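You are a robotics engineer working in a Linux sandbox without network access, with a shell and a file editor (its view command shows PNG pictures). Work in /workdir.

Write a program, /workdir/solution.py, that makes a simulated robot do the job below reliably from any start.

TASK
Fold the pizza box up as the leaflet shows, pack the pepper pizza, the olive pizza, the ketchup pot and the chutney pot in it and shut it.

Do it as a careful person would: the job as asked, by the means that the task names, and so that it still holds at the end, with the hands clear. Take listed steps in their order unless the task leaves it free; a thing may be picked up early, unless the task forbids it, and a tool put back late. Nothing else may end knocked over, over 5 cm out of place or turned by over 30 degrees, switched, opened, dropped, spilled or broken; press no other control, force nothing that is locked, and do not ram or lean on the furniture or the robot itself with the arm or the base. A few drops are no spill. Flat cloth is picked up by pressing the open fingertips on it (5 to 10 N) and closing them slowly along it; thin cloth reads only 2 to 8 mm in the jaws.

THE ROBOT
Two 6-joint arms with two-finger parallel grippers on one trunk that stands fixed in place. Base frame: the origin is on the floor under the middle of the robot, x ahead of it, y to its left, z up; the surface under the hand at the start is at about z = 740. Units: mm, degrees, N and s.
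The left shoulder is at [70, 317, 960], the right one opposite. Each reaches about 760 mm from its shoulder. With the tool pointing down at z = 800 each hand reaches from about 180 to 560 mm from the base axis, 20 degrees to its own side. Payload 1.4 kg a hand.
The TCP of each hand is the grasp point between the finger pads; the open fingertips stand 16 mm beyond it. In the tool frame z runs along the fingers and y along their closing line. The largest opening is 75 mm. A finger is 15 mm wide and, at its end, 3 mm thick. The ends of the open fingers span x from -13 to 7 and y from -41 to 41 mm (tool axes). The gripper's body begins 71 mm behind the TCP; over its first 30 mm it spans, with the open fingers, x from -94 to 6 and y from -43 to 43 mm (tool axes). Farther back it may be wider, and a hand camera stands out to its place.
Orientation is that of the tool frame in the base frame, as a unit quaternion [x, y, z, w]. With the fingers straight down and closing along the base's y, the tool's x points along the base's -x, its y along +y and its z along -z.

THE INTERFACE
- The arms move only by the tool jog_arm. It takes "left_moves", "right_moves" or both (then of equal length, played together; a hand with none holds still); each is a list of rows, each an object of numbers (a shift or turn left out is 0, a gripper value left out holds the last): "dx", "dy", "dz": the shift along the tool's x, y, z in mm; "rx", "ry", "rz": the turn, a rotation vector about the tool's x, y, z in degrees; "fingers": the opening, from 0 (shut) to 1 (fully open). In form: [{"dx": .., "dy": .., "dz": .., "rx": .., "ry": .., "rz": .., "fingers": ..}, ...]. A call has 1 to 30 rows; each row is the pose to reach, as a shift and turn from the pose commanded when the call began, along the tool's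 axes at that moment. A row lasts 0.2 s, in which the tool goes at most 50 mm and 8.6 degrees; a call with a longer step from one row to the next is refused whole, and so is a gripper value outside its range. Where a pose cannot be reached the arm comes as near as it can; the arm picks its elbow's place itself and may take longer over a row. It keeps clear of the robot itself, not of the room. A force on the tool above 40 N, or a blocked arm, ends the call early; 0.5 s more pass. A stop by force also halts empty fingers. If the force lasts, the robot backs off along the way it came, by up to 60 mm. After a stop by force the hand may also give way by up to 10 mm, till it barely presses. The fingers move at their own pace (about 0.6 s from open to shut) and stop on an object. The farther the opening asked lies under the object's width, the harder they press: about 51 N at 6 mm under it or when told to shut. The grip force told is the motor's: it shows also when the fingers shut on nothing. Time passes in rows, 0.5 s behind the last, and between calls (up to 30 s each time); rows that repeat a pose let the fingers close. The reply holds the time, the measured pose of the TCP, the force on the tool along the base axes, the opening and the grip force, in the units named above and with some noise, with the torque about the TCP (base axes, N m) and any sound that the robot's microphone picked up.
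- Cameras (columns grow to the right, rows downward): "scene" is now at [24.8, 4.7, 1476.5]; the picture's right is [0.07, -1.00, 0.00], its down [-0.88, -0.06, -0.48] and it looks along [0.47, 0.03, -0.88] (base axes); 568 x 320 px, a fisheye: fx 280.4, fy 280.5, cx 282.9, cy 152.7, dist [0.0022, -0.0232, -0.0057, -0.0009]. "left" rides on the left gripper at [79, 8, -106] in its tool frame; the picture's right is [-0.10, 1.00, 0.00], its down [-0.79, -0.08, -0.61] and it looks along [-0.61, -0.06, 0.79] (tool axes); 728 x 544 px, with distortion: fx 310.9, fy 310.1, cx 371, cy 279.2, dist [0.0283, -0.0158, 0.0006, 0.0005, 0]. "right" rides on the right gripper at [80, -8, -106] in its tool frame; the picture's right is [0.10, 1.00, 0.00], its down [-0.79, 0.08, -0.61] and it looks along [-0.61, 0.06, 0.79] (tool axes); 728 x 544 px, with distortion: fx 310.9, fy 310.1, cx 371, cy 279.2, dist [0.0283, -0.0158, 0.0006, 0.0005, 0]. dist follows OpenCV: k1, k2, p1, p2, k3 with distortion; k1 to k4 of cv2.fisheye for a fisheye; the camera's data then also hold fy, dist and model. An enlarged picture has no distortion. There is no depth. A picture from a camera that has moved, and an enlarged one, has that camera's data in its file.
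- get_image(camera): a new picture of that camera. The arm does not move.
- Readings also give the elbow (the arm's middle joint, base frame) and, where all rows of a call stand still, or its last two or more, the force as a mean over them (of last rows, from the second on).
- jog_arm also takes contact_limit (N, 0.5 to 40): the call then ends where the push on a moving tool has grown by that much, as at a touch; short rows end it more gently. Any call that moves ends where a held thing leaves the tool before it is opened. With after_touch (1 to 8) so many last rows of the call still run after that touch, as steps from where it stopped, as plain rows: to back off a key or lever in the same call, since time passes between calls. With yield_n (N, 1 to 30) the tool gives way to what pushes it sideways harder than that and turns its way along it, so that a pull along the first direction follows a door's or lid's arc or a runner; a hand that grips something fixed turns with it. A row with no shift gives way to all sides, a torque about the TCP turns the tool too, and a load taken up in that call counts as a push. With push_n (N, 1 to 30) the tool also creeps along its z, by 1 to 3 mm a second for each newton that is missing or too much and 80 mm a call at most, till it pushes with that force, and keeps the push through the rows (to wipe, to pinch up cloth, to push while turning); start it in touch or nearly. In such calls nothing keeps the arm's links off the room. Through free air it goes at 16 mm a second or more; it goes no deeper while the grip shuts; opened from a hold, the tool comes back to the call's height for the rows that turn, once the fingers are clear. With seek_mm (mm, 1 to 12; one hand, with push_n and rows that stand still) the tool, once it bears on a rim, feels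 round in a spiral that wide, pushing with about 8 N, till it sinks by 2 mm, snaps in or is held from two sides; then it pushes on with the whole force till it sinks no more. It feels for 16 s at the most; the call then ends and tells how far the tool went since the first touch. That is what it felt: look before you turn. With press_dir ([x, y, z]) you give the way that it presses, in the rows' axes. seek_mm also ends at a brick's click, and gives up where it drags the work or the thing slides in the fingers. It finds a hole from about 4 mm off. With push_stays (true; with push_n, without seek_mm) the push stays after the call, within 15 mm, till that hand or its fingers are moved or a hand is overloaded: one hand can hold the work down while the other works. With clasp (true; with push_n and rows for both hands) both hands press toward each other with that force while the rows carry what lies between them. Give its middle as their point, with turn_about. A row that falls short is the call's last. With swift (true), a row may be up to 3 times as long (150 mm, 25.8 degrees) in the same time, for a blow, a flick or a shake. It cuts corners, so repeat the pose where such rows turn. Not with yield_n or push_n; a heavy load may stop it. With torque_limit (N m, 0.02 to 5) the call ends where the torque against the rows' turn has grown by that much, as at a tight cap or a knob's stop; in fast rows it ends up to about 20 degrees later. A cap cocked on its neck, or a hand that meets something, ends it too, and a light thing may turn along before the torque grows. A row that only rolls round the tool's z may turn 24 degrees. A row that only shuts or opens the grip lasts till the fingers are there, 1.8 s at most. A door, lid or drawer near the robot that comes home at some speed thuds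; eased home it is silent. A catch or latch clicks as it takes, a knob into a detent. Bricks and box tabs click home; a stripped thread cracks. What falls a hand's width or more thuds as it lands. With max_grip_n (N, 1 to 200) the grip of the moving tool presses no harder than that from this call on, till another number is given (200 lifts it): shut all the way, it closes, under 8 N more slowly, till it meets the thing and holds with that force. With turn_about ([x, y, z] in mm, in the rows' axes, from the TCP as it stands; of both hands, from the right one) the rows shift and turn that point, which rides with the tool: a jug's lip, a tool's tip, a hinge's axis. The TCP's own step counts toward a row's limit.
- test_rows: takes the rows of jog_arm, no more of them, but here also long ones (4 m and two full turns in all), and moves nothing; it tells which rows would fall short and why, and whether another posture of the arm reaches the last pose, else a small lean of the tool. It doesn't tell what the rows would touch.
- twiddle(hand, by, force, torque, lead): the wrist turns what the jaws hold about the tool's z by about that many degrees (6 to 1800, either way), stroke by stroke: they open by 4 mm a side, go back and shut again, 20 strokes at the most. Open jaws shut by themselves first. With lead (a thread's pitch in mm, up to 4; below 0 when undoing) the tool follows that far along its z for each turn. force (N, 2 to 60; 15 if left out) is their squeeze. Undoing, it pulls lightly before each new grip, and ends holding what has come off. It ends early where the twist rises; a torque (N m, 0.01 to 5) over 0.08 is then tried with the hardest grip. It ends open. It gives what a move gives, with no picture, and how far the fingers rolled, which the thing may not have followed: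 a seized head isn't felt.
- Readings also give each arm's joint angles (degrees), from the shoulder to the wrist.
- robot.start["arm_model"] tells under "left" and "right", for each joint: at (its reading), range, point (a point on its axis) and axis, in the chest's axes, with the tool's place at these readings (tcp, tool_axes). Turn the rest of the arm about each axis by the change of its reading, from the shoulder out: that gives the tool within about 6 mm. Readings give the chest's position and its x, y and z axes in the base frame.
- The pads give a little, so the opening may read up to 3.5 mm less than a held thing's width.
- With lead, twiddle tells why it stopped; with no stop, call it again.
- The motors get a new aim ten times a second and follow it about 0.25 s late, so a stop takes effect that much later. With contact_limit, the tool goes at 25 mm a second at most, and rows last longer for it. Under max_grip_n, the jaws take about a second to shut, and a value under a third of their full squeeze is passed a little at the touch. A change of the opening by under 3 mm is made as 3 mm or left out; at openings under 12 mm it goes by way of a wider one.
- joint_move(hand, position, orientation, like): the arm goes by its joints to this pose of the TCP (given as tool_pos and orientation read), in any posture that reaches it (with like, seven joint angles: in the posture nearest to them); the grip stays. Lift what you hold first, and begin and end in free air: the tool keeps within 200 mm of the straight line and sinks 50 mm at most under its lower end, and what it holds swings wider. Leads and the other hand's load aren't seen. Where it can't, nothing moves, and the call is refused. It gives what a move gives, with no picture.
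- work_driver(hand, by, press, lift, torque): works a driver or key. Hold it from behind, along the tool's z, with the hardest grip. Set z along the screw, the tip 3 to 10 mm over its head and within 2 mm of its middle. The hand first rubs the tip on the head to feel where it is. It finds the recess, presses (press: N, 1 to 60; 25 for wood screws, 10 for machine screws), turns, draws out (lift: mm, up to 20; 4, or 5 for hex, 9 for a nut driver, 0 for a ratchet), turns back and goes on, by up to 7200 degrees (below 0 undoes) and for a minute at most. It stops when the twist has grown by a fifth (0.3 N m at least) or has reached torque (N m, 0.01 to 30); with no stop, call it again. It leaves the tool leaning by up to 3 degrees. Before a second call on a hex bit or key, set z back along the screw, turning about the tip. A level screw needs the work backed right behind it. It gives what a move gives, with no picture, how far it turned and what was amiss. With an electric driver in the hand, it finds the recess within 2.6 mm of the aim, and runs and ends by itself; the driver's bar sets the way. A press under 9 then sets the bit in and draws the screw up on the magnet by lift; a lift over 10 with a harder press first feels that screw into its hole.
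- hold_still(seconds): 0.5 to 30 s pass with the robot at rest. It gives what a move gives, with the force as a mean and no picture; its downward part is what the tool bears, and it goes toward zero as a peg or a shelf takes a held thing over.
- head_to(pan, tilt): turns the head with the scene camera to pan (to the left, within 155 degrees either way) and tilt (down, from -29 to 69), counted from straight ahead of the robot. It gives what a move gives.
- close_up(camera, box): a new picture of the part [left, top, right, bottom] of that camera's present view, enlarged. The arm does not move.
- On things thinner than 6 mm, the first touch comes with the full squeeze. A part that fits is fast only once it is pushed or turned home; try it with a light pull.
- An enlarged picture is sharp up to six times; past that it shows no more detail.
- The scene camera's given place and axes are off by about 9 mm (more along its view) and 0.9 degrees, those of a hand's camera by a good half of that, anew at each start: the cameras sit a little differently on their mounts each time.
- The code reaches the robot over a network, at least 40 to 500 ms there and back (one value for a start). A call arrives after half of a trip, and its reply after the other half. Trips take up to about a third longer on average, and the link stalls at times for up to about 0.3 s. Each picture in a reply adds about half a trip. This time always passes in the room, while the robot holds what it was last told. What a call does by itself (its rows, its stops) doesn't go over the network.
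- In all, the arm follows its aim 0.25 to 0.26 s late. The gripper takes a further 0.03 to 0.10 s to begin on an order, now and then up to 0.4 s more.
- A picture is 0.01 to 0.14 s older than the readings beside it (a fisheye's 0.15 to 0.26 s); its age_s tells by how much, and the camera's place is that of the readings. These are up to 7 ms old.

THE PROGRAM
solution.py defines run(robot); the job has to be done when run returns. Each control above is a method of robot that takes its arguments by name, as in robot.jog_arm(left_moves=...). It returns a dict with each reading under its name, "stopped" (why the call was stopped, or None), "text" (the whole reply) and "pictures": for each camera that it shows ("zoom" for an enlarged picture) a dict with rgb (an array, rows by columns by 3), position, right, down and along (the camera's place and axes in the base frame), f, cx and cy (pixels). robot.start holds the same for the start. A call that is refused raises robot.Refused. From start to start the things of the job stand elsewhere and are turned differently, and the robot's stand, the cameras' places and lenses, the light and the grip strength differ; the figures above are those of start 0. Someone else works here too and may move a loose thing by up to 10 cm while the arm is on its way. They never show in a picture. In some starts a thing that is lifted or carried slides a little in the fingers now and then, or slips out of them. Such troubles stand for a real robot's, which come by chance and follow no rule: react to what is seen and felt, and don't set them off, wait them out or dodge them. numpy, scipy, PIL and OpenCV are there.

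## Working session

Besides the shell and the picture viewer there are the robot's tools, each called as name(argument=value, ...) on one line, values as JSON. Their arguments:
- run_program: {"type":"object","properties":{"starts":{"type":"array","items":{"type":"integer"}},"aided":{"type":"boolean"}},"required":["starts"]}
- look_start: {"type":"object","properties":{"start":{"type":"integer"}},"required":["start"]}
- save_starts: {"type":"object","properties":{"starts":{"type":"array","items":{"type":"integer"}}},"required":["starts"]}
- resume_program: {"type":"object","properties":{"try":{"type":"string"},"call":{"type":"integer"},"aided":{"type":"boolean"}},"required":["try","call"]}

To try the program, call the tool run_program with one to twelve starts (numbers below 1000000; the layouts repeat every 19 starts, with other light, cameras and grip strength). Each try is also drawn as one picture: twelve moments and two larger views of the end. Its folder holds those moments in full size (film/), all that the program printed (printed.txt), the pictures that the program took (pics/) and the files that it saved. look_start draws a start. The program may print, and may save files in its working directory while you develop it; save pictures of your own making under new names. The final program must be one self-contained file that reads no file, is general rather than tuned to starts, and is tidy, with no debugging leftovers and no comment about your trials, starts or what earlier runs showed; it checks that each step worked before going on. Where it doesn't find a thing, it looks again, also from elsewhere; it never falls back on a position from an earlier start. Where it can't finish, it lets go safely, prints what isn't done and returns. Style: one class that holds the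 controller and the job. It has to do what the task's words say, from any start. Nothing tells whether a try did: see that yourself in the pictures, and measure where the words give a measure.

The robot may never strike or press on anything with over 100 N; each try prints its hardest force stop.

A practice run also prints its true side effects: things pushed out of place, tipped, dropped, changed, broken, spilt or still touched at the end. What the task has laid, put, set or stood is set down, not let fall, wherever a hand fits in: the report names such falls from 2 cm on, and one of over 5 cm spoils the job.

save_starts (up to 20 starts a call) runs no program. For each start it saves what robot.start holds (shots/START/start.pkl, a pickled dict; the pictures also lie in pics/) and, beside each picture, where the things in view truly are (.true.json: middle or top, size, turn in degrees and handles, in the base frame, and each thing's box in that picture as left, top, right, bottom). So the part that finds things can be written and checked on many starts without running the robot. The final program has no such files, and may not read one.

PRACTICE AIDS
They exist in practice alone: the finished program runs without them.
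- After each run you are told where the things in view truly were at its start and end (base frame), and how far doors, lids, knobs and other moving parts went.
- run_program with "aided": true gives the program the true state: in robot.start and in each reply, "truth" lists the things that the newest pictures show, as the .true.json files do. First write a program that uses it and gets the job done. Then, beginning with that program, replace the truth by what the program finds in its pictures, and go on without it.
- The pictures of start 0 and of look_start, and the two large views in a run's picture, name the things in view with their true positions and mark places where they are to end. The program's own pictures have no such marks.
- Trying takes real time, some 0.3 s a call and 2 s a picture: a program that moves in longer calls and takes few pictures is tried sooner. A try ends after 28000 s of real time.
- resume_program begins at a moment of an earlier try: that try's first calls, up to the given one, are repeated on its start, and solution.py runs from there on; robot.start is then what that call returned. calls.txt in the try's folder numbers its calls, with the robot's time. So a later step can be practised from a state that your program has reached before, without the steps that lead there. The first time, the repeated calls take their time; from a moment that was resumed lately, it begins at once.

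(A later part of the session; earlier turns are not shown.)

```bash
cd /workdir; for s in 28 29 20 31; do echo == $s; n=$(grep -n -m1 "plan lock" runs/080_start$s/log.txt | cut -d: -f1); tail -n +$((n-1)) runs/080_start$s/log.txt | grep -E "LOOKED|\] (lift 76|wall|over|back|pinch|eased 5|top)" | head -24 | sed -E 's/^\[[0-9 s]*\] //; s/ tip .* F \[([^]]*)\].* g [0-9.]+//; s/ box\[.*//; s/ +/ /g' | tr '\n' ';' | cut -c1-900; echo; done
```

```text
== 28
lift 76 l ;lift 76 l FW=69;wall l FW=88 WT=24 RFE=89 LFE=89;over 18 l FW=91 WT=30 RFE=94 LFE=94 IW=4;over 32 l WT=37 IW=7;over 46 l WT=41 RFE=97 LFE=97 IW=9;over 60 l WT=49 RFE=100 LFE=100 IW=11;over 72 l WT=56 IW=12;back l FW=51 WT=26 RFE=86 LFE=85 IW=2;wall l FW=88 WT=32 RFE=89 LFE=89;over 36 l FW=91 WT=34 RFE=94 LFE=94 IW=3;over 48 l WT=42 RFE=96 LFE=96 IW=6;over 62 l WT=53 RFE=99 LFE=99 IW=9;over 76 l WT=52 IW=23;over 90 l IW=41;over 110 l RS=84 WT=46 RFE=95 LFE=95 IW=68;over 125 l LS=85 IW=77;over 140 l RFE=93 LFE=93 IW=88;over 150 l RS=86 WT=49 IW=100;pinch l LS=88 RS=88 WT=59 RFE=90 LFE=90 IW=120;eased 5 l ;pinch l WT=57;eased 5 l ;pinch l WT=58;

== 29
lift 76 l FW=71 LFE=86 IW=5 WT=7;wall l FW=85 LFE=89 WT=5 RFE=89;over 18 l LS=81 FW=93 LFE=108 IW=8 WT=13 RFE=113;over 32 l LFE=121 IW=11 WT=17 RS=81 RFE=128;over 46 l LS=78 FW=95 WT=27 RFE=132;over 60 l WT=36;over 72 l LS=76 LFE=118 WT=49 RS=79 RFE=128;back l FW=53 LFE=84 IW=2 WT=23 RFE=85;wall l FW=88 LFE=90 WT=28 RFE=90;over 36 l FW=91 LFE=96 IW=4 WT=31 RFE=95;over 48 l LS=78 LFE=99 IW=7 WT=39 RFE=99;over 62 l FW=92 LFE=102 IW=9 WT=45 RFE=102;over 76 l LFE=105 IW=13 WT=50 RFE=105;over 90 l LS=80 IW=29 WT=48;over 110 l IW=51 WT=39 RS=81;over 125 l IW=60 WT=34;over 140 l LS=82 LFE=101 IW=78 WT=24 RFE=101;over 150 l LFE=99 IW=90 WT=17 RS=83 RFE=99;pinch l LS=88 FW=91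 LFE=90 IW=121 WT=58 RS=88 RFE=90;eased 5 l ;pinch l IW=122 WT=58;eased 5 l ;pinch l ;eased 5 l ;

== 20
lift 76 l FW=70 WT=16 IW=4;wall l FW=86 WT=13 LFE=89 RFE=89;over 18 l FW=91 WT=19 IW=5 RFE=92;over 32 l WT=27 IW=10 LFE=98;over 46 l WT=35 LFE=100 RFE=94;over 60 l WT=44 LFE=103 RFE=96;over 72 l WT=56 RFE=99;back l FW=51 WT=26 IW=2 LFE=86 RFE=86;wall l FW=88 WT=30 LFE=89 RFE=89;over 36 l WT=36 IW=4;over 48 l FW=90 WT=42 IW=6 RFE=94;over 62 l WT=50 IW=9 LFE=92 RFE=97;over 76 l WT=56 IW=12;over 90 l WT=70 RS=85 LFE=94 RFE=98;over 110 l WT=81 IW=21 RS=89;over 125 l WT=92 LS=90 RFE=94;over 140 l WT=96 IW=37 LFE=91 RFE=91;over 150 l WT=98 IW=45;pinch l WT=81 IW=83 RFE=90;pinch l WT=70 IW=110;eased 5 l ;LOOKED lock the front wall FW=90 WT=80 IW=99 LS=90 RS=89 LFE=90 RFE=90 LBE=-19;LOOKED turn in the left back ear FW=90 WT=80 IW=98 LS=89 RS=89 LFE=90 RFE=90 LBE=86;LOOKED turn in the right back ear FW=90 WT=80 IW=98 LS=89 RS=89 LFE=90 RFE=90 LBE=86 RBE=85;

== 31
lift 76 l RFE=88 FW=69 WT=18 IW=5;wall l RFE=89 FW=86 WT=13 LFE=89;over 18 l RFE=96 FW=91 WT=22 LFE=92 IW=6;over 32 l RFE=107 WT=31 LFE=96 IW=11;over 46 l RFE=108 WT=40;over 60 l WT=50 LFE=98;over 72 l LS=84 WT=62 IW=12;back l RFE=86 FW=51 WT=30 LFE=85 IW=2;wall l RFE=90 FW=89 WT=36 LFE=92;over 36 l WT=43 LFE=94 IW=4;over 48 l WT=51 IW=6;over 62 l WT=58 LFE=96 IW=9;over 76 l LS=86 WT=71 LFE=98 IW=12;over 90 l LS=89 WT=87;over 110 l RS=90 WT=98 LFE=93 IW=17;over 125 l IW=24;over 140 l LFE=90 IW=39;over 150 l IW=50;pinch l WT=72 IW=109;eased 5 l ;LOOKED lock the front wall RFE=90 LBE=-3 RBE=-38 RS=90 LS=89 FW=90 WT=81 LFE=90 IW=98;LOOKED turn in the left back ear RFE=90 LBE=86 RBE=-38 RS=90 LS=89 FW=90 WT=81 LFE=90 IW=98;LOOKED turn in the right back ear RFE=90 LBE=86 RBE=86 RS=90 LS=90 FW=90 WT=82 LFE=90 IW=98;LOOKED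 fold the flap RFE=90 LBE=85 RBE=85 RS=90 LS=90 FW=90 WT=82 LFE=90 IW=98 
```

```bash
cd /workdir; grep -n -m1 -B16 "forearm on the other" runs/080_start26/log.txt | grep -v SAVED | cut -c1-250 | sed -E 's/ lag \[[^]]*\]//; s/ +/ /g'; grep -h -E "STOPPED" runs/080_start{19,21,24,31,33,36,37}/log.txt | sed -E 's/the force on the tool passed its limit//; s/array//g; s/ +/ /g' | cut -c1-150
```

```text
479-[782 1457s] KEY jog_arm stops so far 1, the hardest at 46 N
480-[783 1459s] KEY jog_arm stops so far 1, the hardest at 46 N
481-[784 1459s] fit 70 left 11.0 [ 1.6 -2.4 0.3 3.1] {} {} 83
482-[785 1461s] KEY jog_arm stops so far 1, the hardest at 46 N
483-[786 1462s] KEY jog_arm stops so far 1, the hardest at 46 N
484-[787 1464s] KEY jog_arm stops so far 1, the hardest at 46 N
485-[788 1466s] KEY jog_arm stops so far 1, the hardest at 46 N
486-[788 1466s] hold l tip [-1.3 58.5 0.4] F [ 3.4 -3.9 23.4] w 0.0 g 43.8 RS=82 box[ 385. -209. 165.]
487-[789 1467s] KEY joint_move stops so far 1, the hardest at 46 N
488-[790 1472s] KEY jog_arm stops so far 1, the hardest at 46 N
489-[791 1472s] fit 71 right 11.0 [-0. 3.7 0.4 0.6] {'LFE': 0} {} 80
490-[792 1474s] STOPPED stopped in row 2 (left hand): the force on the tool passed its limit a [([-11.7, 18.9, 3.4], array([-40.7, 81.8, 13.1]))]
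491-[792 1474s] KEY jog_arm right hand out of reach, approached as far as the arm can row 2 (row 2: the arm would meet the other arm; short by 12.0 mm and 4.0 degrees)
492-[792 1474s] KEY jog_arm the left forearm leant on something, up to 65 N 
493-[792 1474s] KEY jog_arm hardest press of base, trunk or arm so far 59 N
494-[792 1474s] KEY jog_arm stops so far 2, the hardest at 110 N
495:[792 1474s] KEY jog_arm stopped in row 2 (left hand) the force on the tool passed its limit at 110 N (the readings are from after the stop) (forearm on the other arm); the commanded pose is now the measu
[261 412s] STOPPED stopped in row 4 (left hand): the held thing left the tool; the comman [([0.7, -2.2, 3.5], ([-99.8, 66. , 17.6]))]
[262 413s] STOPPED stopped in row 1 (left hand): the held thing left the tool; the comman [([-0.7, 1.0, 1.5], ([-100.7, 65.7, 18.5]))]
[297 465s] STOPPED stopped in row 3 (left hand): the held thing left the tool; the comman [([0.9, -0.3, 1.7], ([-78.4, 59.8, 13.2]))]
[324 520s] STOPPED stopped in row 3 (left hand): the held thing left the tool; the comman [([1.4, -2.2, 2.2], ([-79.2, 62.5, 13.2]))]
[328 526s] STOPPED stopped in row 4 (left hand): the held thing left the tool; the comman [([-1.3, 0.8, 3.5], ([-72.8, 68.1, 4.5]))]
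[343 557s] STOPPED stopped in row 2 (left hand): the held thing left the tool; the comman [([1.8, -2.5, 2.2], ([-78.5, 63. , 14. ]))]
[350 577s] STOPPED stopped in row 5 (left hand): the held thing left the tool; the comman [([1.8, -0.3, -0.1], ([-79.1, 71.2, 9.1]))]
[367 601s] STOPPED stopped in row 4 (left hand): the held thing left the tool; the comman [([1.0, 1.5, 1.3], ([-85.5, 64.3, 5.8]))]
[381 631s] STOPPED stopped in row 2 (left hand): the held thing left the tool; the comman [([0.6, -1.4, 2.6], ([-80.6, 60.5, 13.6]))]
[411 694s] STOPPED stopped in row 8 (left hand): the held thing left the tool; the comman [([0.3, 2.3, 0.2], ([-87.4, 63.5, 23.5]))]
[424 714s] STOPPED stopped in row 1 (left hand): the held thing left the tool; the comman [([1.5, -1.8, 1.9], ([-79. , 63. , 14.5]))]
[431 733s] STOPPED stopped in row 1 (left hand): the held thing left the tool; the comman [([1.6, 0.5, 3.7], ([-90.8, 66.8, 5.9]))]
[504 859s] STOPPED stopped in row 7 (right hand): [([4.0, -1.3, 11.0], ([123.9, 57.9, 3.2]))]
[517 878s] STOPPED stopped in row 6 (right hand): [([1.8, -4.3, 18.6], ([122.5, 59.2, 3.9]))]
[658 1102s] STOPPED stopped in row 3 (right hand): the held thing left the tool; the comma [([-0.1, -0.6, 0.0], ([-100.9, -677.9, 267.4])), ([0.2, 0.1
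[694 1178s] STOPPED stopped in row 6 (left hand): the held thing left the tool; the comman [([-2.8, 1.7, -1.0], ([76.4, -4.7, 18. ]))]
[715 1207s] STOPPED stopped in row 4 (left hand): the held thing left the tool; the comman [([-4.5, 5.5, 2.5], ([ 69. , -10.1, 7.1]))]
[735 1245s] STOPPED stopped in row 2 (left hand): the held thing left the tool; the comman [([-9.4, 7.8, 4.5], ([76.8, -6.3, 16.7]))]
[765 1306s] STOPPED stopped in row 4 (left hand): the held thing left the tool; the comman [([-4.3, 1.3, 4.7], ([ 79.9, -34.8, 17.1]))]
[800 1379s] STOPPED stopped in row 2 (left hand): the held thing left the tool; the comman [([-7.0, 3.9, 3.2], ([ 78.5, -28.7, 15.8]))]
[877 1567s] STOPPED stopped in row 11 (right hand): [([-2.9, -1.1, 4.7], ([-2.4, 60.5, 3. ]))]
[967 1744s] STOPPED stopped in row 2 (left hand): the held thing left the tool; the comman [([-0.5, 1.6, 1.4], ([ 3.1, -83.3, 27.1]))]
[969 1748s] STOPPED stopped in row 2 (left hand): the held thing left the tool; the comman [([-0.2, -0.2, 0.8], ([ 2. , -83.2, 22.5]))]
[1019 1850s] STOPPED stopped in row 2 (left hand): the held thing left the tool; the comman [([2.5, -0.2, 1.4], ([ -2.3, -86.1, 27.8]))]
[1021 1853s] STOPPED stopped in row 2 (left hand): the held thing left the tool; the comman [([0.0, 0.2, 1.7], ([ -1.3, -87.9, 20.5]))]
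[1023 1855s] STOPPED stopped in row 2 (left hand): the held thing left the tool; the comman [([-0.5, 0.2, 1.1], ([ -3.7, -73.2, 16.1]))]
[1077 1962s] STOPPED stopped in row 3 (left hand): the held thing left the tool; the comman [([-1.1, 1.8, 1.6], ([ -1. , -81.8, 27.7]))]
[1079 1964s] STOPPED stopped in row 2 (left hand): the held thing left the tool; the comman [([-0.7, 1.6, 1.9], ([ -0.6, -84. , 23.2]))]
[1082 1968s] STOPPED stopped in row 2 (left hand): the held thing left the tool; the comman [([2.2, -1.1, 1.5], ([ -1.8, -76.1, 18.6]))]
[1135 2074s] STOPPED stopped in row 2 (left hand): the held thing left the tool; the comman [([3.4, -0.4, 3.6], ([ -0.4, -86.2, 28.7]))]
[1137 2077s] STOPPED stopped in row 2 (left hand): the held thing left the tool; the comman [([-0.1, 1.4, 1.5], ([ -0.2, -87.7, 22.5]))]
[1139 2079s] STOPPED stopped in row 2 (left hand): the held thing left the tool; the comman [([-0.4, -0.4, 0.9], ([ -2.6, -72.6, 18.5]))]
[1192 2186s] STOPPED stopped in row 3 (left hand): the held thing left the tool; the comman [([1.6, -0.5, 2.1], ([ -1.1, -85. , 26.7]))]
[1194 2189s] STOPPED stopped in row 2 (left hand): the held thing left the tool; the comman [([0.2, 0.4, 0.8], ([ -1. , -86.4, 21.2]))]
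[1264 2328s] STOPPED stopped in row 8 (right hand): [([-0.4, 0.2, 3.7], ([55.7, 40. , 3.8]))]
[1301 2395s] STOPPED stopped in row 3 (left hand): the held thing left the tool; the comman [([-1.1, 2.0, 2.0], ([ 1.3, -84.7, 30.1]))]
[1303 2398s] STOPPED stopped in row 2 (left hand): the held thing left the tool; the comman [([-0.7, 2.1, 1.4], ([ 0.8, -86.6, 22.3]))]
[323 617s] STOPPED stopped in row 2 (right hand): the held thing left the tool; the comma [([0.1, -0.2, 0.3], ([ 318.8, -761.9, 266. ])), ([2.8, -0.7,
[375 752s] STOPPED stopped in row 7 (right hand): the held thing left the tool; the comma [([-0.4, -0.3, -0.4], ([ 238.7, -770. , 266.1])), ([0.9, 0.5
[431 875s] STOPPED stopped in row 3 (right hand): the held thing left the tool; the comma [([-0.4, 0.3, -0.9], ([ 151.5, -769.3, 266.1])), ([3.0, 0.8,
[438 897s] STOPPED stopped in row 5 (right hand): the held thing left the tool; the comma [([-0.3, -0.4, 0.0], ([ 151.5, -769.3, 266.1])), ([0.2, 0.8,
[455 926s] STOPPED stopped in row 2 (right hand): the held thing left the tool; the comma [([-0.2, 0.3, 0.2], ([ 154.6, -761.1, 266.1])), ([2.5, 1.3, 
[461 946s] STOPPED stopped in row 6 (right hand): the held thing left the tool; the comma [([-0.1, -0.2, -0.4], ([ 154.6, -761.1, 266.1])), ([-0.3, -0
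[503 1052s] STOPPED stopped in row 9 (right hand): the held thing left the tool; the comma [([0.0, -0.8, 0.4], ([ 76.6, -759.4, 266.1])), ([1.8, 0.2, 
[516 1074s] STOPPED stopped in row 2 (right hand): the held thing left the tool; the comma [([0.1, 0.0, -0.3], ([ 53.8, -757.4, 266.1])), ([2.3, 2.1, 
[554 1172s] STOPPED stopped in row 3 (right hand): the held thing left the tool; the comma [([-0.7, -0.5, -0.8], ([ 35. , -802.1, 266.1])), ([-1.0, 0.
[572 1212s] STOPPED stopped in row 3 (right hand): the held thing left the tool; the comma [([0.3, 0.0, 0.1], ([ 67.6, -798.8, 266.1])), ([-1.1, 0.2, 
[589 1252s] STOPPED stopped in row 3 (right hand): the held thing left the tool; the comma [([0.1, -1.0, 0.6], ([ 95. , -794.6, 266.1])), ([-0.1, -0.7
[590 1253s] STOPPED stopped in row 1 (right hand): the held thing left the tool; the comma [([0.5, 0.2, -0.2], ([ 95. , -794.6, 266.1])), ([5.5, 1.3, 
[595 1262s] STOPPED stopped in row 4 (right hand): the held thing left the tool; the comma [([-0.1, -0.3, 0.3], ([ 95. , -794.6, 266.1])), ([-2.3, -0.
[617 1315s] STOPPED stopped in row 3 (right hand): the held thing left the tool; the comma [([0.2, -0.2, -0.7], ([ 63.7, -794.3, 266.1])), ([-1.3, 0.0
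[618 1316s] STOPPED stopped in row 1 (right hand): the held thing left the tool; the comma [([0.0, 0.4, 0.5], ([ 63.7, -794.3, 266.1])), ([-1.7, -0.8,
[640 1361s] STOPPED stopped in row 3 (right hand): the held thing left the tool; the comma [([-0.6, -0.1, 0.1], ([ 66.9, -790.9, 266.1])), ([-0.9, -0.
[658 1403s] STOPPED stopped in row 2 (right hand): the held thing left the tool; the comma [([-0.3, 0.0, -1.0], ([ 43.9, -782.7, 266.1])), ([-1.6, 0.0
[710 1528s] STOPPED stopped in row 8 (left hand): the held thing left the tool; the comman [([0.1, -1.6, -0.4], ([ 77.2, -57.4, 22.9]))]
[724 1553s] STOPPED stopped in row 6 (left hand): a [([-9.6, 7.3, 2.6], ([ 64.4, -35.5, 38.3]))]
[902 1971s] STOPPED stopped in row 2 (left hand): the held thing left the tool; the comman [([0.5, -1.4, 1.2], ([ -4.2, -84.9, 28.3]))]
[903 1972s] STOPPED stopped in row 1 (left hand): the held thing left the tool; the comman [([2.4, -4.9, 1.0], ([ -3.9, -84.8, 28.2]))]
[954 2095s] STOPPED stopped in row 2 (left hand): the held thing left the tool; the comman [([-1.5, 1.9, 1.9], ([ -2.5, -83.8, 26.4]))]
[956 2098s] STOPPED stopped in row 2 (left hand): the held thing left the tool; the comman [([-0.1, 0.1, 2.0], ([ -2.5, -83.6, 19.5]))]
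[1012 2231s] STOPPED stopped in row 3 (left hand): the held thing left the tool; the comman [([0.5, -1.4, 2.0], ([ -1.2, -78.6, 34.2]))]
[1015 2236s] STOPPED stopped in row 2 (left hand): the held thing left the tool; the comman [([-3.6, 3.8, 2.1], ([ -3. , -82.5, 25.2]))]
[1085 2398s] STOPPED stopped in row 3 (left hand): the held thing left the tool; the comman [([-0.8, 2.6, 1.7], ([ 0.7, -79.6, 28.9]))]
[1139 2516s] STOPPED stopped in row 2 (left hand): the held thing left the tool; the comman [([-0.7, 2.4, 0.2], ([ -1. , -83.2, 23.4]))]
[1199 2642s] STOPPED stopped in row 2 (left hand): the held thing left the tool; the comman [([1.4, -2.0, 1.4], ([ 19. , -79.4, 25.6]))]
[1252 2757s] STOPPED stopped in row 3 (left hand): the held thing left the tool; the comman [([0.2, 1.5, 1.0], ([ 0.4, -79. , 26.8]))]
[1260 2774s] STOPPED stopped in row 4 (left hand): a [([2.1, -3.0, 3.8], ([ -1.1, -89.5, 4.8]))]
[109 157s] STOPPED stopped in row 2 (right hand): [([6.0, 5.5, 4.3], ([104.1, -2.3, 19. ]))]
[150 216s] STOPPED stopped in row 4 (right hand): the held thing left the tool; the comma [([0.1, -0.4, 0.6], ([ 522. , -310.7, 264.3])), ([-1.1, -0.9
[167 238s] STOPPED stopped in row 3 (right hand): the held thing left the tool; the comma [([0.5, -1.2, -1.8], ([ 518.6, -306. , 264.3])), ([-2.7, -1.
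[185 272s] STOPPED stopped in row 3 (right hand): the held thing left the tool; the comma [([0.4, -0.1, -0.5], ([ 515.8, -320.9, 264.3])), ([-0.5, -0.
[215 330s] STOPPED stopped in row 5 (right hand): the held thing left the tool; the comma [([0.2, -0.2, -0.8], ([ 517.5, -324.9, 264.3])), ([-1.1, -0.
[228 348s] STOPPED stopped in row 3 (right hand): the held thing left the tool; the comma [([-0.7, -0.3, 0.2], ([ 520.5, -329.2, 264.3])), ([-1.1, -0.
[255 402s] STOPPED stopped in row 6 (right hand): the held thing left the tool; the comma [([-0.6, -0.4, -0.7], ([ 533. , -318.1, 264.3])), ([-0.2, -0
[273 423s] STOPPED stopped in row 1 (right hand): the held thing left the tool; the comma [([-0.4, -0.3, 0.3], ([ 533.3, -322.1, 264.3])), ([-10.2, -3
[278 440s] STOPPED stopped in row 4 (right hand): the held thing left the tool; the comma [([0.3, 0.5, 0.5], ([ 533.3, -322.1, 264.3])), ([0.8, 1.3, -
[297 471s] STOPPED stopped in row 3 (right hand): the held thing left the tool; the comma [([0.4, 0.3, 0.5], ([ 562.5, -301.2, 264.4])), ([-6.0, -1.1,
[316 506s] STOPPED stopped in row 2 (right hand): the held thing left the tool; the comma [([-1.2, -0.5, 0.5], ([ 574.8, -286.6, 264.4])), ([2.5, 2.1,
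[317 507s] STOPPED stopped in row 1 (right hand): the held thing left the tool; the comma [([-0.1, -0.2, -0.1], ([ 574.7, -286.5, 264.4])), ([-2.7, -2
[324 526s] STOPPED stopped in row 6 (right hand): the held thing left the tool; the comma [([-1.0, 0.0, 0.2], ([ 574.8, -286.6, 264.4])), ([1.1, 0.7, 
[337 545s] STOPPED stopped in row 2 (right hand): the held thing left the tool; the comma [([-0.1, 0.7, 1.1], ([ 575.9, -286.1, 264.4])), ([-1.2, -0.4
[354 579s] STOPPED stopped in row 2 (right hand): the held thing left the tool; the comma [([-0.2, 0.5, -0.7], ([ 581.2, -277.9, 264.4])), ([-1.2, -0.
[360 597s] STOPPED stopped in row 6 (right hand): the held thing left the tool; the comma [([-0.2, 1.3, 0.0], ([ 581.2, -277.9, 264.4])), ([0.7, 0.7, 
[380 633s] STOPPED stopped in row 5 (right hand): the held thing left the tool; the comma [([0.0, 0.6, 0.5], ([ 580.6, -281.1, 264.4])), ([0.6, 0.7, -
[396 652s] STOPPED stopped in row 2 (right hand): the held thing left the tool; the comma [([0.7, -0.1, 0.7], ([ 586.6, -281.2, 264.4])), ([0.0, 0.2, 
[402 671s] STOPPED stopped in row 5 (right hand): the held thing left the tool; the comma [([0.2, 0.7, -0.3], ([ 586.5, -281.1, 264.4])), ([-0.9, -0.3
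[415 688s] STOPPED stopped in row 2 (right hand): the held thing left the tool; the comma [([0.1, -0.6, -0.1], ([ 584.6, -287.5, 264.4])), ([0.2, 0.6,
[441 739s] STOPPED stopped in row 4 (right hand): the held thing left the tool; the comma [([0.1, 0.0, 0.0], ([ 589.7, -277.8, 264.4])), ([-1.4, 0.9, 
[443 741s] STOPPED stopped in row 1 (right hand): the held thing left the tool; the comma [([-1.2, -0.2, 0.6], ([ 589.7, -277.8, 264.4])), ([-0.7, -1.
[449 760s] STOPPED stopped in row 7 (right hand): the held thing left the tool; the comma [([0.7, 0.3, -1.2], ([ 589.6, -277.7, 264.4])), ([-0.2, 1.4,
[467 781s] STOPPED stopped in row 2 (right hand): the held thing left the tool; the comma [([-0.4, 0.0, -0.1], ([ 584.9, -293.6, 264.4])), ([-0.9, -0.
[473 799s] STOPPED stopped in row 5 (right hand): the held thing left the tool; the comma [([-0.1, -0.6, 0.3], ([ 584.9, -293.6, 264.4])), ([0.3, 1.1,
[492 834s] STOPPED stopped in row 5 (right hand): the held thing left the tool; the comma [([0.2, -1.1, 0.4], ([ 585.2, -293.4, 264.4])), ([0.6, 1.2, 
[511 858s] STOPPED stopped in row 4 (right hand): the held thing left the tool; the comma [([0.5, 1.1, 1.4], ([ 584.8, -301.8, 264.4])), ([-2.0, 0.0, 
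[538 911s] STOPPED stopped in row 6 (right hand): the held thing left the tool; the comma [([0.1, -0.4, -1.1], ([ 578.5, -310.3, 264.4])), ([-0.6, -0.
[556 940s] STOPPED stopped in row 1 (right hand): the held thing left the tool; the comma [([0.5, -0.2, 0.3], ([ 581.9, -323.2, 264.4])), ([-4.4, -1.2
[562 958s] STOPPED stopped in row 6 (right hand): the held thing left the tool; the comma [([0.0, 1.6, 0.3], ([ 581.9, -323.2, 264.4])), ([0.9, 1.5, -
< truncated lines 115-166 >
...236. , 268.7])), ([0.6, -0.3,
[614 1084s] STOPPED stopped in row 4 (right hand): the held thing left the tool; the comma [([-0.1, 0.8, -0.5], ([ 522.6, -228.9, 268.7])), ([-0.4, 0.
[621 1105s] STOPPED stopped in row 8 (right hand): the held thing left the tool; the comma [([0.1, -0.3, 0.3], ([ 522.6, -228.9, 268.7])), ([-0.2, 0.3
[643 1145s] STOPPED stopped in row 6 (right hand): the held thing left the tool; the comma [([0.1, 0.4, -0.6], ([ 520.1, -213.9, 268.7])), ([1.7, 0.9,
[656 1164s] STOPPED stopped in row 1 (right hand): the held thing left the tool; the comma [([0.0, -0.1, -0.7], ([ 512. , -218.2, 268.7])), ([1.0, -0.
[662 1182s] STOPPED stopped in row 5 (right hand): the held thing left the tool; the comma [([0.6, -0.6, -0.1], ([ 512. , -218.1, 268.7])), ([0.9, -0.
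[844 1565s] STOPPED stopped in row 2 (left hand): the held thing left the tool; the comman [([-2.1, 3.2, 0.8], ([ 24.7, -82.3, 28.5]))]
[846 1568s] STOPPED stopped in row 2 (left hand): the held thing left the tool; the comman [([-0.5, 1.5, 2.8], ([ 23. , -83.1, 22.1]))]
[848 1570s] STOPPED stopped in row 2 (left hand): the held thing left the tool; the comman [([0.6, 1.3, 1.8], ([ 22. , -83.6, 18.4]))]
[1443 2591s] STOPPED stopped in row 9 (right hand): [([-2.9, -5.4, 6.6], ([ 2.3, 335.9, 5.2]))]
[224 349s] STOPPED stopped in row 8 (right hand): the held thing left the tool; the comma [([0.6, 0.0, -0.7], ([ 190.5, -746. , 265.6])), ([0.0, 0.2, 
[348 556s] STOPPED stopped in row 5 (right hand): the held thing left the tool; the comma [([0.6, 0.1, -0.4], ([ 59.9, -759.5, 265.7])), ([-1.8, 0.2, 
[412 668s] STOPPED stopped in row 5 (right hand): the held thing left the tool; the comma [([0.6, 0.1, 0.2], ([ 104.7, -766.6, 265.7])), ([-0.4, 0.3, 
[439 717s] STOPPED stopped in row 4 (right hand): the held thing left the tool; the comma [([-0.3, -0.7, -0.2], ([ 131.2, -763.5, 265.7])), ([-4.6, -0
[480 790s] STOPPED stopped in row 5 (right hand): the held thing left the tool; the comma [([0.5, 0.5, -0.4], ([ 117.4, -773.3, 265.7])), ([-0.8, -0.2
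[506 837s] STOPPED stopped in row 1 (right hand): the held thing left the tool; the comma [([0.7, 0.0, 0.6], ([ 110.5, -791.9, 265.7])), ([-1.3, 0.0, 
[523 872s] STOPPED stopped in row 2 (right hand): the held thing left the tool; the comma [([-1.2, 0.2, -0.6], ([ 131.7, -786.6, 265.7])), ([-1.1, -0.
[540 905s] STOPPED stopped in row 3 (right hand): the arm was blocked (hand on something [([7.4, 3.7, -1.7], ([78.8, 60.6, 16.6]))]
[693 1225s] STOPPED stopped in row 3 (left hand): a [([-5.1, 7.4, 13.3], ([ 23.4, -91.2, 50.5]))]
[749 1328s] STOPPED stopped in row 1 (left hand): the held thing left the tool; the comman [([0.1, 1.2, 1.2], ([ -0.9, -84.9, 65. ]))]
[781 1382s] STOPPED stopped in row 3 (left hand): the held thing left the tool; the comman [([-0.2, 3.2, 2.6], ([ -2.1, -74.3, 37.4]))]
[783 1386s] STOPPED stopped in row 2 (left hand): the held thing left the tool; the comman [([-8.7, 10.2, 0.5], ([ -2.4, -77. , 27.6]))]
[838 1486s] STOPPED stopped in row 3 (left hand): the held thing left the tool; the comman [([-0.1, 1.6, 2.0], ([ -2.5, -81.9, 34.2]))]
[840 1488s] STOPPED stopped in row 2 (left hand): the held thing left the tool; the comman [([-1.1, 1.0, 0.9], ([ -2.7, -84.9, 28.1]))]
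[841 1489s] STOPPED stopped in row 1 (left hand): the held thing left the tool; the comman [([-2.0, 1.9, -2.1], ([ -2.7, -85.2, 26.1]))]
[843 1491s] STOPPED stopped in row 2 (left hand): the held thing left the tool; the comman [([-1.7, 2.1, 1.5], ([ -3.4, -83.2, 21.4]))]
[894 1588s] STOPPED stopped in row 3 (left hand): the held thing left the tool; the comman [([0.3, 2.1, 2.4], ([ -2. , -82.1, 39.5]))]
[896 1591s] STOPPED stopped in row 3 (left hand): the held thing left the tool; the comman [([-5.7, 6.7, -0.6], ([ -1.7, -83.3, 32.4]))]
[898 1593s] STOPPED stopped in row 2 (left hand): the held thing left the tool; the comman [([-0.2, -0.3, 0.7], ([ -2.3, -84.6, 26.5]))]
[900 1596s] STOPPED stopped in row 2 (left hand): the held thing left the tool; the comman [([-1.8, 1.7, 1.1], ([ -5.2, -75.7, 20.7]))]
[962 1704s] STOPPED stopped in row 2 (left hand): the held thing left the tool; the comman [([-0.3, 0.3, 0.9], ([ -0.4, -79.4, 30. ]))]
[964 1706s] STOPPED stopped in row 2 (left hand): the held thing left the tool; the comman [([5.7, -7.3, 1.9], ([ -0.8, -79.7, 22.5]))]
[1009 1795s] STOPPED stopped in row 3 (left hand): the held thing left the tool; the comman [([-0.4, 3.8, 4.5], ([ -3.5, -82.7, 37.3]))]
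[1012 1799s] STOPPED stopped in row 2 (left hand): the held thing left the tool; the comman [([4.8, -5.0, -1.2], ([ -3.6, -85.5, 25.6]))]
[185 276s] STOPPED stopped in row 6 (right hand): [([1.2, -0.8, 19.2], ([123.3, 33. , 4.5]))]
[283 412s] STOPPED stopped in row 1 (right hand): the held thing left the tool; the comma [([0.1, 0.4, -0.4], ([ 683.7, -539.7, 267.2])), ([-0.1, 0.7,
[304 450s] STOPPED stopped in row 4 (right hand): the held thing left the tool; the comma [([-1.0, -0.3, 0.1], ([ 706.8, -520.5, 267.2])), ([-2.9, 1.6
[409 624s] STOPPED stopped in row 2 (right hand): the held thing left the tool; the comma [([0.5, 1.0, -0.4], ([ 491.7, -672.2, 267.2])), ([-0.5, -0.6
[430 666s] STOPPED stopped in row 4 (right hand): the held thing left the tool; the comma [([-0.2, 0.8, -0.3], ([ 522.4, -653.1, 267.2])), ([-1.1, -0.
[476 757s] STOPPED stopped in row 8 (right hand): the held thing left the tool; the comma [([0.0, 0.1, 0.6], ([ 552.4, -636.7, 267.2])), ([0.5, 0.1, 0
[523 851s] STOPPED stopped in row 9 (right hand): the held thing left the tool; the comma [([0.1, 0.5, 0.0], ([ 520.1, -629.6, 267.2])), ([-2.1, 0.4, 
[540 876s] STOPPED stopped in row 4 (right hand): the held thing left the tool; the comma [([-0.9, 0.3, 0.4], ([ 510.9, -623.5, 267.2])), ([0.6, -1.0,
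[564 925s] STOPPED stopped in row 2 (right hand): the held thing left the tool; the comma [([-0.1, 0.7, 0.6], ([ 483. , -634.6, 267.2])), ([2.9, 0.4, 
[565 926s] STOPPED stopped in row 1 (right hand): the held thing left the tool; the comma [([-0.9, -0.6, 0.0], ([ 483. , -634.6, 267.2])), ([-0.1, -0.
[573 950s] STOPPED stopped in row 10 (right hand): the held thing left the tool; the comm [([0.6, -0.2, 1.3], ([ 483. , -634.6, 267.2])), ([0.1, 0.5, 
[585 967s] STOPPED stopped in row 3 (right hand): the held thing left the tool; the comma [([-0.6, -0.5, 0.3], ([ 468. , -633. , 267.2])), ([3.0, 1.1,
[586 968s] STOPPED stopped in row 1 (right hand): the held thing left the tool; the comma [([0.5, -0.1, 0.3], ([ 468. , -633. , 267.2])), ([-0.3, 0.0,
[588 971s] STOPPED stopped in row 1 (right hand): the held thing left the tool; the comma [([-0.1, 1.3, 0.1], ([ 468. , -633. , 267.2])), ([2.4, 1.0, 
[593 984s] STOPPED stopped (right hand): at 40 N ( [([-3.2, -0.2, 4.3], ([-57. , 60.8, 2.8]))]
[594 984s] STOPPED stopped in row 1 (right hand): the held thing left the tool; the comma [([0.3, -0.1, 0.4], ([ 468. , -633. , 267.2])), ([1.3, 0.6, 
[670 1142s] STOPPED stopped in row 4 (right hand): the held thing left the tool; the comma [([0.2, 0.2, 0.0], ([ -98.9, -772.8, 267.2])), ([-0.1, -0.3
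[685 1174s] STOPPED stopped in row 2 (right hand): the held thing left the tool; the comma [([-0.5, 0.2, 0.4], ([-105.6, -775. , 267.2])), ([0.6, 0.7,
[709 1217s] STOPPED stopped in row 4 (right hand): the held thing left the tool; the comma [([0.7, -0.4, 0.8], ([-108.1, -783.6, 267.2])), ([0.4, 0.4,
[731 1266s] STOPPED stopped in row 4 (right hand): the held thing left the tool; the comma [([0.1, -0.7, -0.1], ([-124.6, -783.4, 267.2])), ([-1.2, -1
[749 1301s] STOPPED stopped in row 6 (right hand): the held thing left the tool; the comma [([0.7, 0.0, 0.2], ([-136.6, -779.6, 267.2])), ([0.4, 0.2, 
[808 1405s] STOPPED stopped in row 4 (right hand): the held thing left the tool; the comma [([-0.3, -0.5, -0.2], ([-103.6, -793.2, 267.2])), ([1.8, 0.
[823 1436s] STOPPED stopped in row 3 (right hand): the held thing left the tool; the comma [([-0.6, -0.5, 0.8], ([ -92.1, -797.2, 267.2])), ([-0.1, 0.
[865 1519s] STOPPED stopped in row 3 (right hand): the held thing left the tool; the comma [([0.2, -0.1, 0.2], ([ -69.5, -798.3, 267.2])), ([-0.1, -0.
[888 1571s] STOPPED stopped in row 5 (right hand): the held thing left the tool; the comma [([0.3, 0.0, -0.5], ([ -44.2, -800.1, 267.2])), ([1.6, 1.1,
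[928 1633s] STOPPED stopped in row 6 (right hand): the held thing left the tool; the comma [([0.8, 0.7, -0.3], ([ -7.5, -791.3, 267.2])), ([0.1, 0.2, 
[966 1715s] STOPPED stopped in row 2 (right hand): the held thing left the tool; the comma [([0.3, 0.1, -0.8], ([ 39.4, -790.1, 267.2])), ([-0.4, 0.8,
[983 1751s] STOPPED stopped in row 2 (right hand): the held thing left the tool; the comma [([-0.7, 0.1, -0.1], ([ 61. , -785.2, 267.2])), ([1.0, 0.8,
[1004 1790s] STOPPED stopped in row 2 (right hand): the held thing left the tool; the comma [([0.6, -0.2, 0.3], ([ 62.8, -780.7, 267.2])), ([0.0, 0.0,
[1304 2401s] STOPPED stopped in row 2 (left hand): the held thing left the tool; the comman [([0.0, 0.9, 1.3], ([ -1.7, -83.4, 27.9]))]
[1306 2404s] STOPPED stopped in row 2 (left hand): the held thing left the tool; the comman [([-1.7, 1.7, 1.7], ([ -0.1, -85.1, 21.4]))]
[1357 2503s] STOPPED stopped in row 2 (left hand): the held thing left the tool; the comman [([0.0, 1.9, 1.0], ([ -0.4, -88.9, 26.5]))]
[1411 2604s] STOPPED stopped in row 3 (left hand): the held thing left the tool; the comman [([-1.4, 3.6, 2.4], ([-19.9, -78.9, 35.3]))]
[1413 2607s] STOPPED stopped in row 2 (left hand): the held thing left the tool; the comman [([-1.8, 2.2, 2.1], ([-19.8, -81.7, 31.4]))]
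[1416 2610s] STOPPED stopped in row 2 (left hand): the held thing left the tool; the comman [([3.7, -2.7, 0.7], ([-18.9, -83.4, 23.5]))]
[1464 2705s] STOPPED stopped in row 3 (left hand): the held thing left the tool; the comman [([-0.1, 1.6, 1.4], ([ -0.4, -81.8, 36. ]))]
[1468 2711s] STOPPED stopped in row 2 (left hand): the held thing left the tool; the comman [([0.8, 0.2, 1.4], ([ 1.6, -87.6, 21.8]))]
[1469 2712s] STOPPED stopped in row 1 (left hand): the held thing left the tool; the comman [([-4.0, 5.6, 0.1], ([ 2.1, -87.8, 20. ]))]
[1522 2815s] STOPPED stopped in row 3 (left hand): the held thing left the tool; the comman [([-1.1, 2.4, 2.7], ([ -1.9, -79.8, 32.1]))]
[1524 2817s] STOPPED stopped in row 2 (left hand): the held thing left the tool; the comman [([-0.8, 2.0, 1.9], ([ -1. , -81.1, 27.3]))]
[1526 2820s] STOPPED stopped in row 2 (left hand): the held thing left the tool; the comman [([1.3, -0.7, 0.8], ([ -0.1, -83. , 23. ]))]
[1528 2822s] STOPPED stopped in row 2 (left hand): the held thing left the tool; the comman [([3.6, -3.0, 1.6], ([ 0.8, -83.4, 17.2]))]
[1582 2925s] STOPPED stopped in row 2 (left hand): the held thing left the tool; the comman [([0.7, 0.1, 0.6], ([ 0.8, -82.6, 16.3]))]
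[201 307s] STOPPED stopped in row 1 (right hand): the held thing left the tool; the comma [([1.1, -1.2, 0.4], ([732.7, -9.8, 265.1])), ([-2.4, 0.9, 4.
[225 347s] STOPPED stopped in row 3 (right hand): the held thing left the tool; the comma [([0.1, 0.8, 1.0], ([735.6, -3. , 265. ])), ([1.5, 0.7, 2.1]
[233 369s] STOPPED stopped in row 6 (right hand): the held thing left the tool; the comma [([0.4, 1.1, 2.2], ([735.6, -2.8, 264.9])), ([-0.2, 1.0, 0.1
[254 406s] STOPPED stopped in row 1 (right hand): the held thing left the tool; the comma [([0.6, 2.2, 1.6], ([742.8, 11. , 264.8])), ([-1.0, 0.0, 1.2
[295 477s] STOPPED stopped in row 4 (right hand): the held thing left the tool; the comma [([0.7, 1.5, 1.0], ([761.6, 18.3, 264.7])), ([-0.8, 1.0, 3.0
[312 511s] STOPPED stopped in row 4 (right hand): the held thing left the tool; the comma [([0.1, 1.5, 1.7], ([767.2, 20.9, 264.6])), ([-1.7, -0.2, 1.
[326 542s] STOPPED stopped in row 2 (right hand): the held thing left the tool; the comma [([1.8, 2.2, 1.0], ([773.3, 17.1, 264.4])), ([-3.9, 0.0, 3.3
[329 547s] STOPPED stopped in row 4 (right hand): [([1.1, 0.9, 3.3], ([ 75.7, -62.7, 4.6]))]
[574 869s] STOPPED stopped in row 3 (right hand): the held thing left the tool; the comma [([0.8, 0.2, -0.4], ([700.2, -52.9, 264.3])), ([-0.4, -1.3, 
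[575 870s] STOPPED stopped in row 1 (right hand): the held thing left the tool; the comma [([-0.3, -0.9, -0.7], ([700.1, -52.8, 264.3])), ([1.1, -0.6,
[581 890s] STOPPED stopped in row 5 (right hand): the held thing left the tool; the comma [([0.0, 0.6, -0.7], ([700. , -52.9, 264.3])), ([0.9, 0.9, -0
[605 936s] STOPPED stopped in row 4 (right hand): the held thing left the tool; the comma [([-0.3, -1.0, -0.8], ([694.4, -46.6, 264.3])), ([0.1, 0.8, 
[621 958s] STOPPED stopped in row 4 (right hand): the held thing left the tool; the comma [([0.1, -0.3, 0.5], ([688. , -42.4, 264.3])), ([-1.3, -3.1, 
[628 978s] STOPPED stopped in row 5 (right hand): the held thing left the tool; the comma [([0.0, -0.3, 0.0], ([688. , -42.4, 264.3])), ([0.2, 0.1, -1
[647 1014s] STOPPED stopped in row 5 (right hand): the held thing left the tool; the comma [([-0.2, -1.0, 0.6], ([679.9, -27.1, 264.3])), ([0.5, -0.5,
[665 1051s] STOPPED stopped in row 5 (right hand): the held thing left the tool; the comma [([0.1, -0.7, -0.2], ([672.4, -16.1, 264.3])), ([1.0, 0.3, 
[821 1367s] STOPPED stopped in row 3 (left hand): the held thing left the tool; the comman [([-0.3, 1.6, 3.3], ([ 26.4, -80.8, 31. ]))]
[823 1369s] STOPPED stopped in row 2 (left hand): the held thing left the tool; the comman [([-0.5, 2.2, 2.9], ([ 25.6, -82.3, 26.5]))]
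[825 1372s] STOPPED stopped in row 2 (left hand): the held thing left the tool; the comman [([0.9, 0.1, 1.5], ([ 22.9, -82.7, 18.3]))]
[877 1480s] STOPPED stopped in row 2 (left hand): the held thing left the tool; the comman [([-1.2, 1.2, 0.8], ([ 23.5, -85.5, 27.9]))]
[879 1482s] STOPPED stopped in row 2 (left hand): the held thing left the tool; the comman [([-1.3, 1.6, 1.5], ([ 22.8, -87. , 22.6]))]
[934 1587s] STOPPED stopped in row 2 (left hand): the held thing left the tool; the comman [([0.2, 0.4, 1.0], ([ 20.3, -83.4, 22.9]))]
[990 1700s] STOPPED stopped in row 2 (left hand): the held thing left the tool; the comman [([-1.6, 2.7, 1.0], ([ 19.9, -81.9, 25.2]))]
[992 1703s] STOPPED stopped in row 1 (left hand): the held thing left the tool; the comman [([-1.3, 1.3, 0.9], ([ 18.8, -81.6, 19.7]))]
[1048 1807s] STOPPED stopped in row 2 (left hand): the held thing left the tool; the comman [([0.8, -0.1, 0.5], ([ -0.2, -80.7, 31.2]))]
[1106 1922s] STOPPED stopped in row 2 (left hand): the held thing left the tool; the comman [([-0.8, 2.6, 1.1], ([ 0.7, -83.9, 28.7]))]
[1108 1924s] STOPPED stopped in row 2 (left hand): the held thing left the tool; the comman [([0.5, -0.2, 1.6], ([ 0.1, -84.8, 24.7]))]
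[1162 2036s] STOPPED stopped in row 2 (left hand): the held thing left the tool; the comman [([-0.1, 1.8, 1.5], ([ 20.9, -81.9, 25.2]))]
[1164 2039s] STOPPED stopped in row 2 (left hand): the held thing left the tool; the comman [([0.6, 1.8, 1.6], ([ 18. , -82. , 17.8]))]
```

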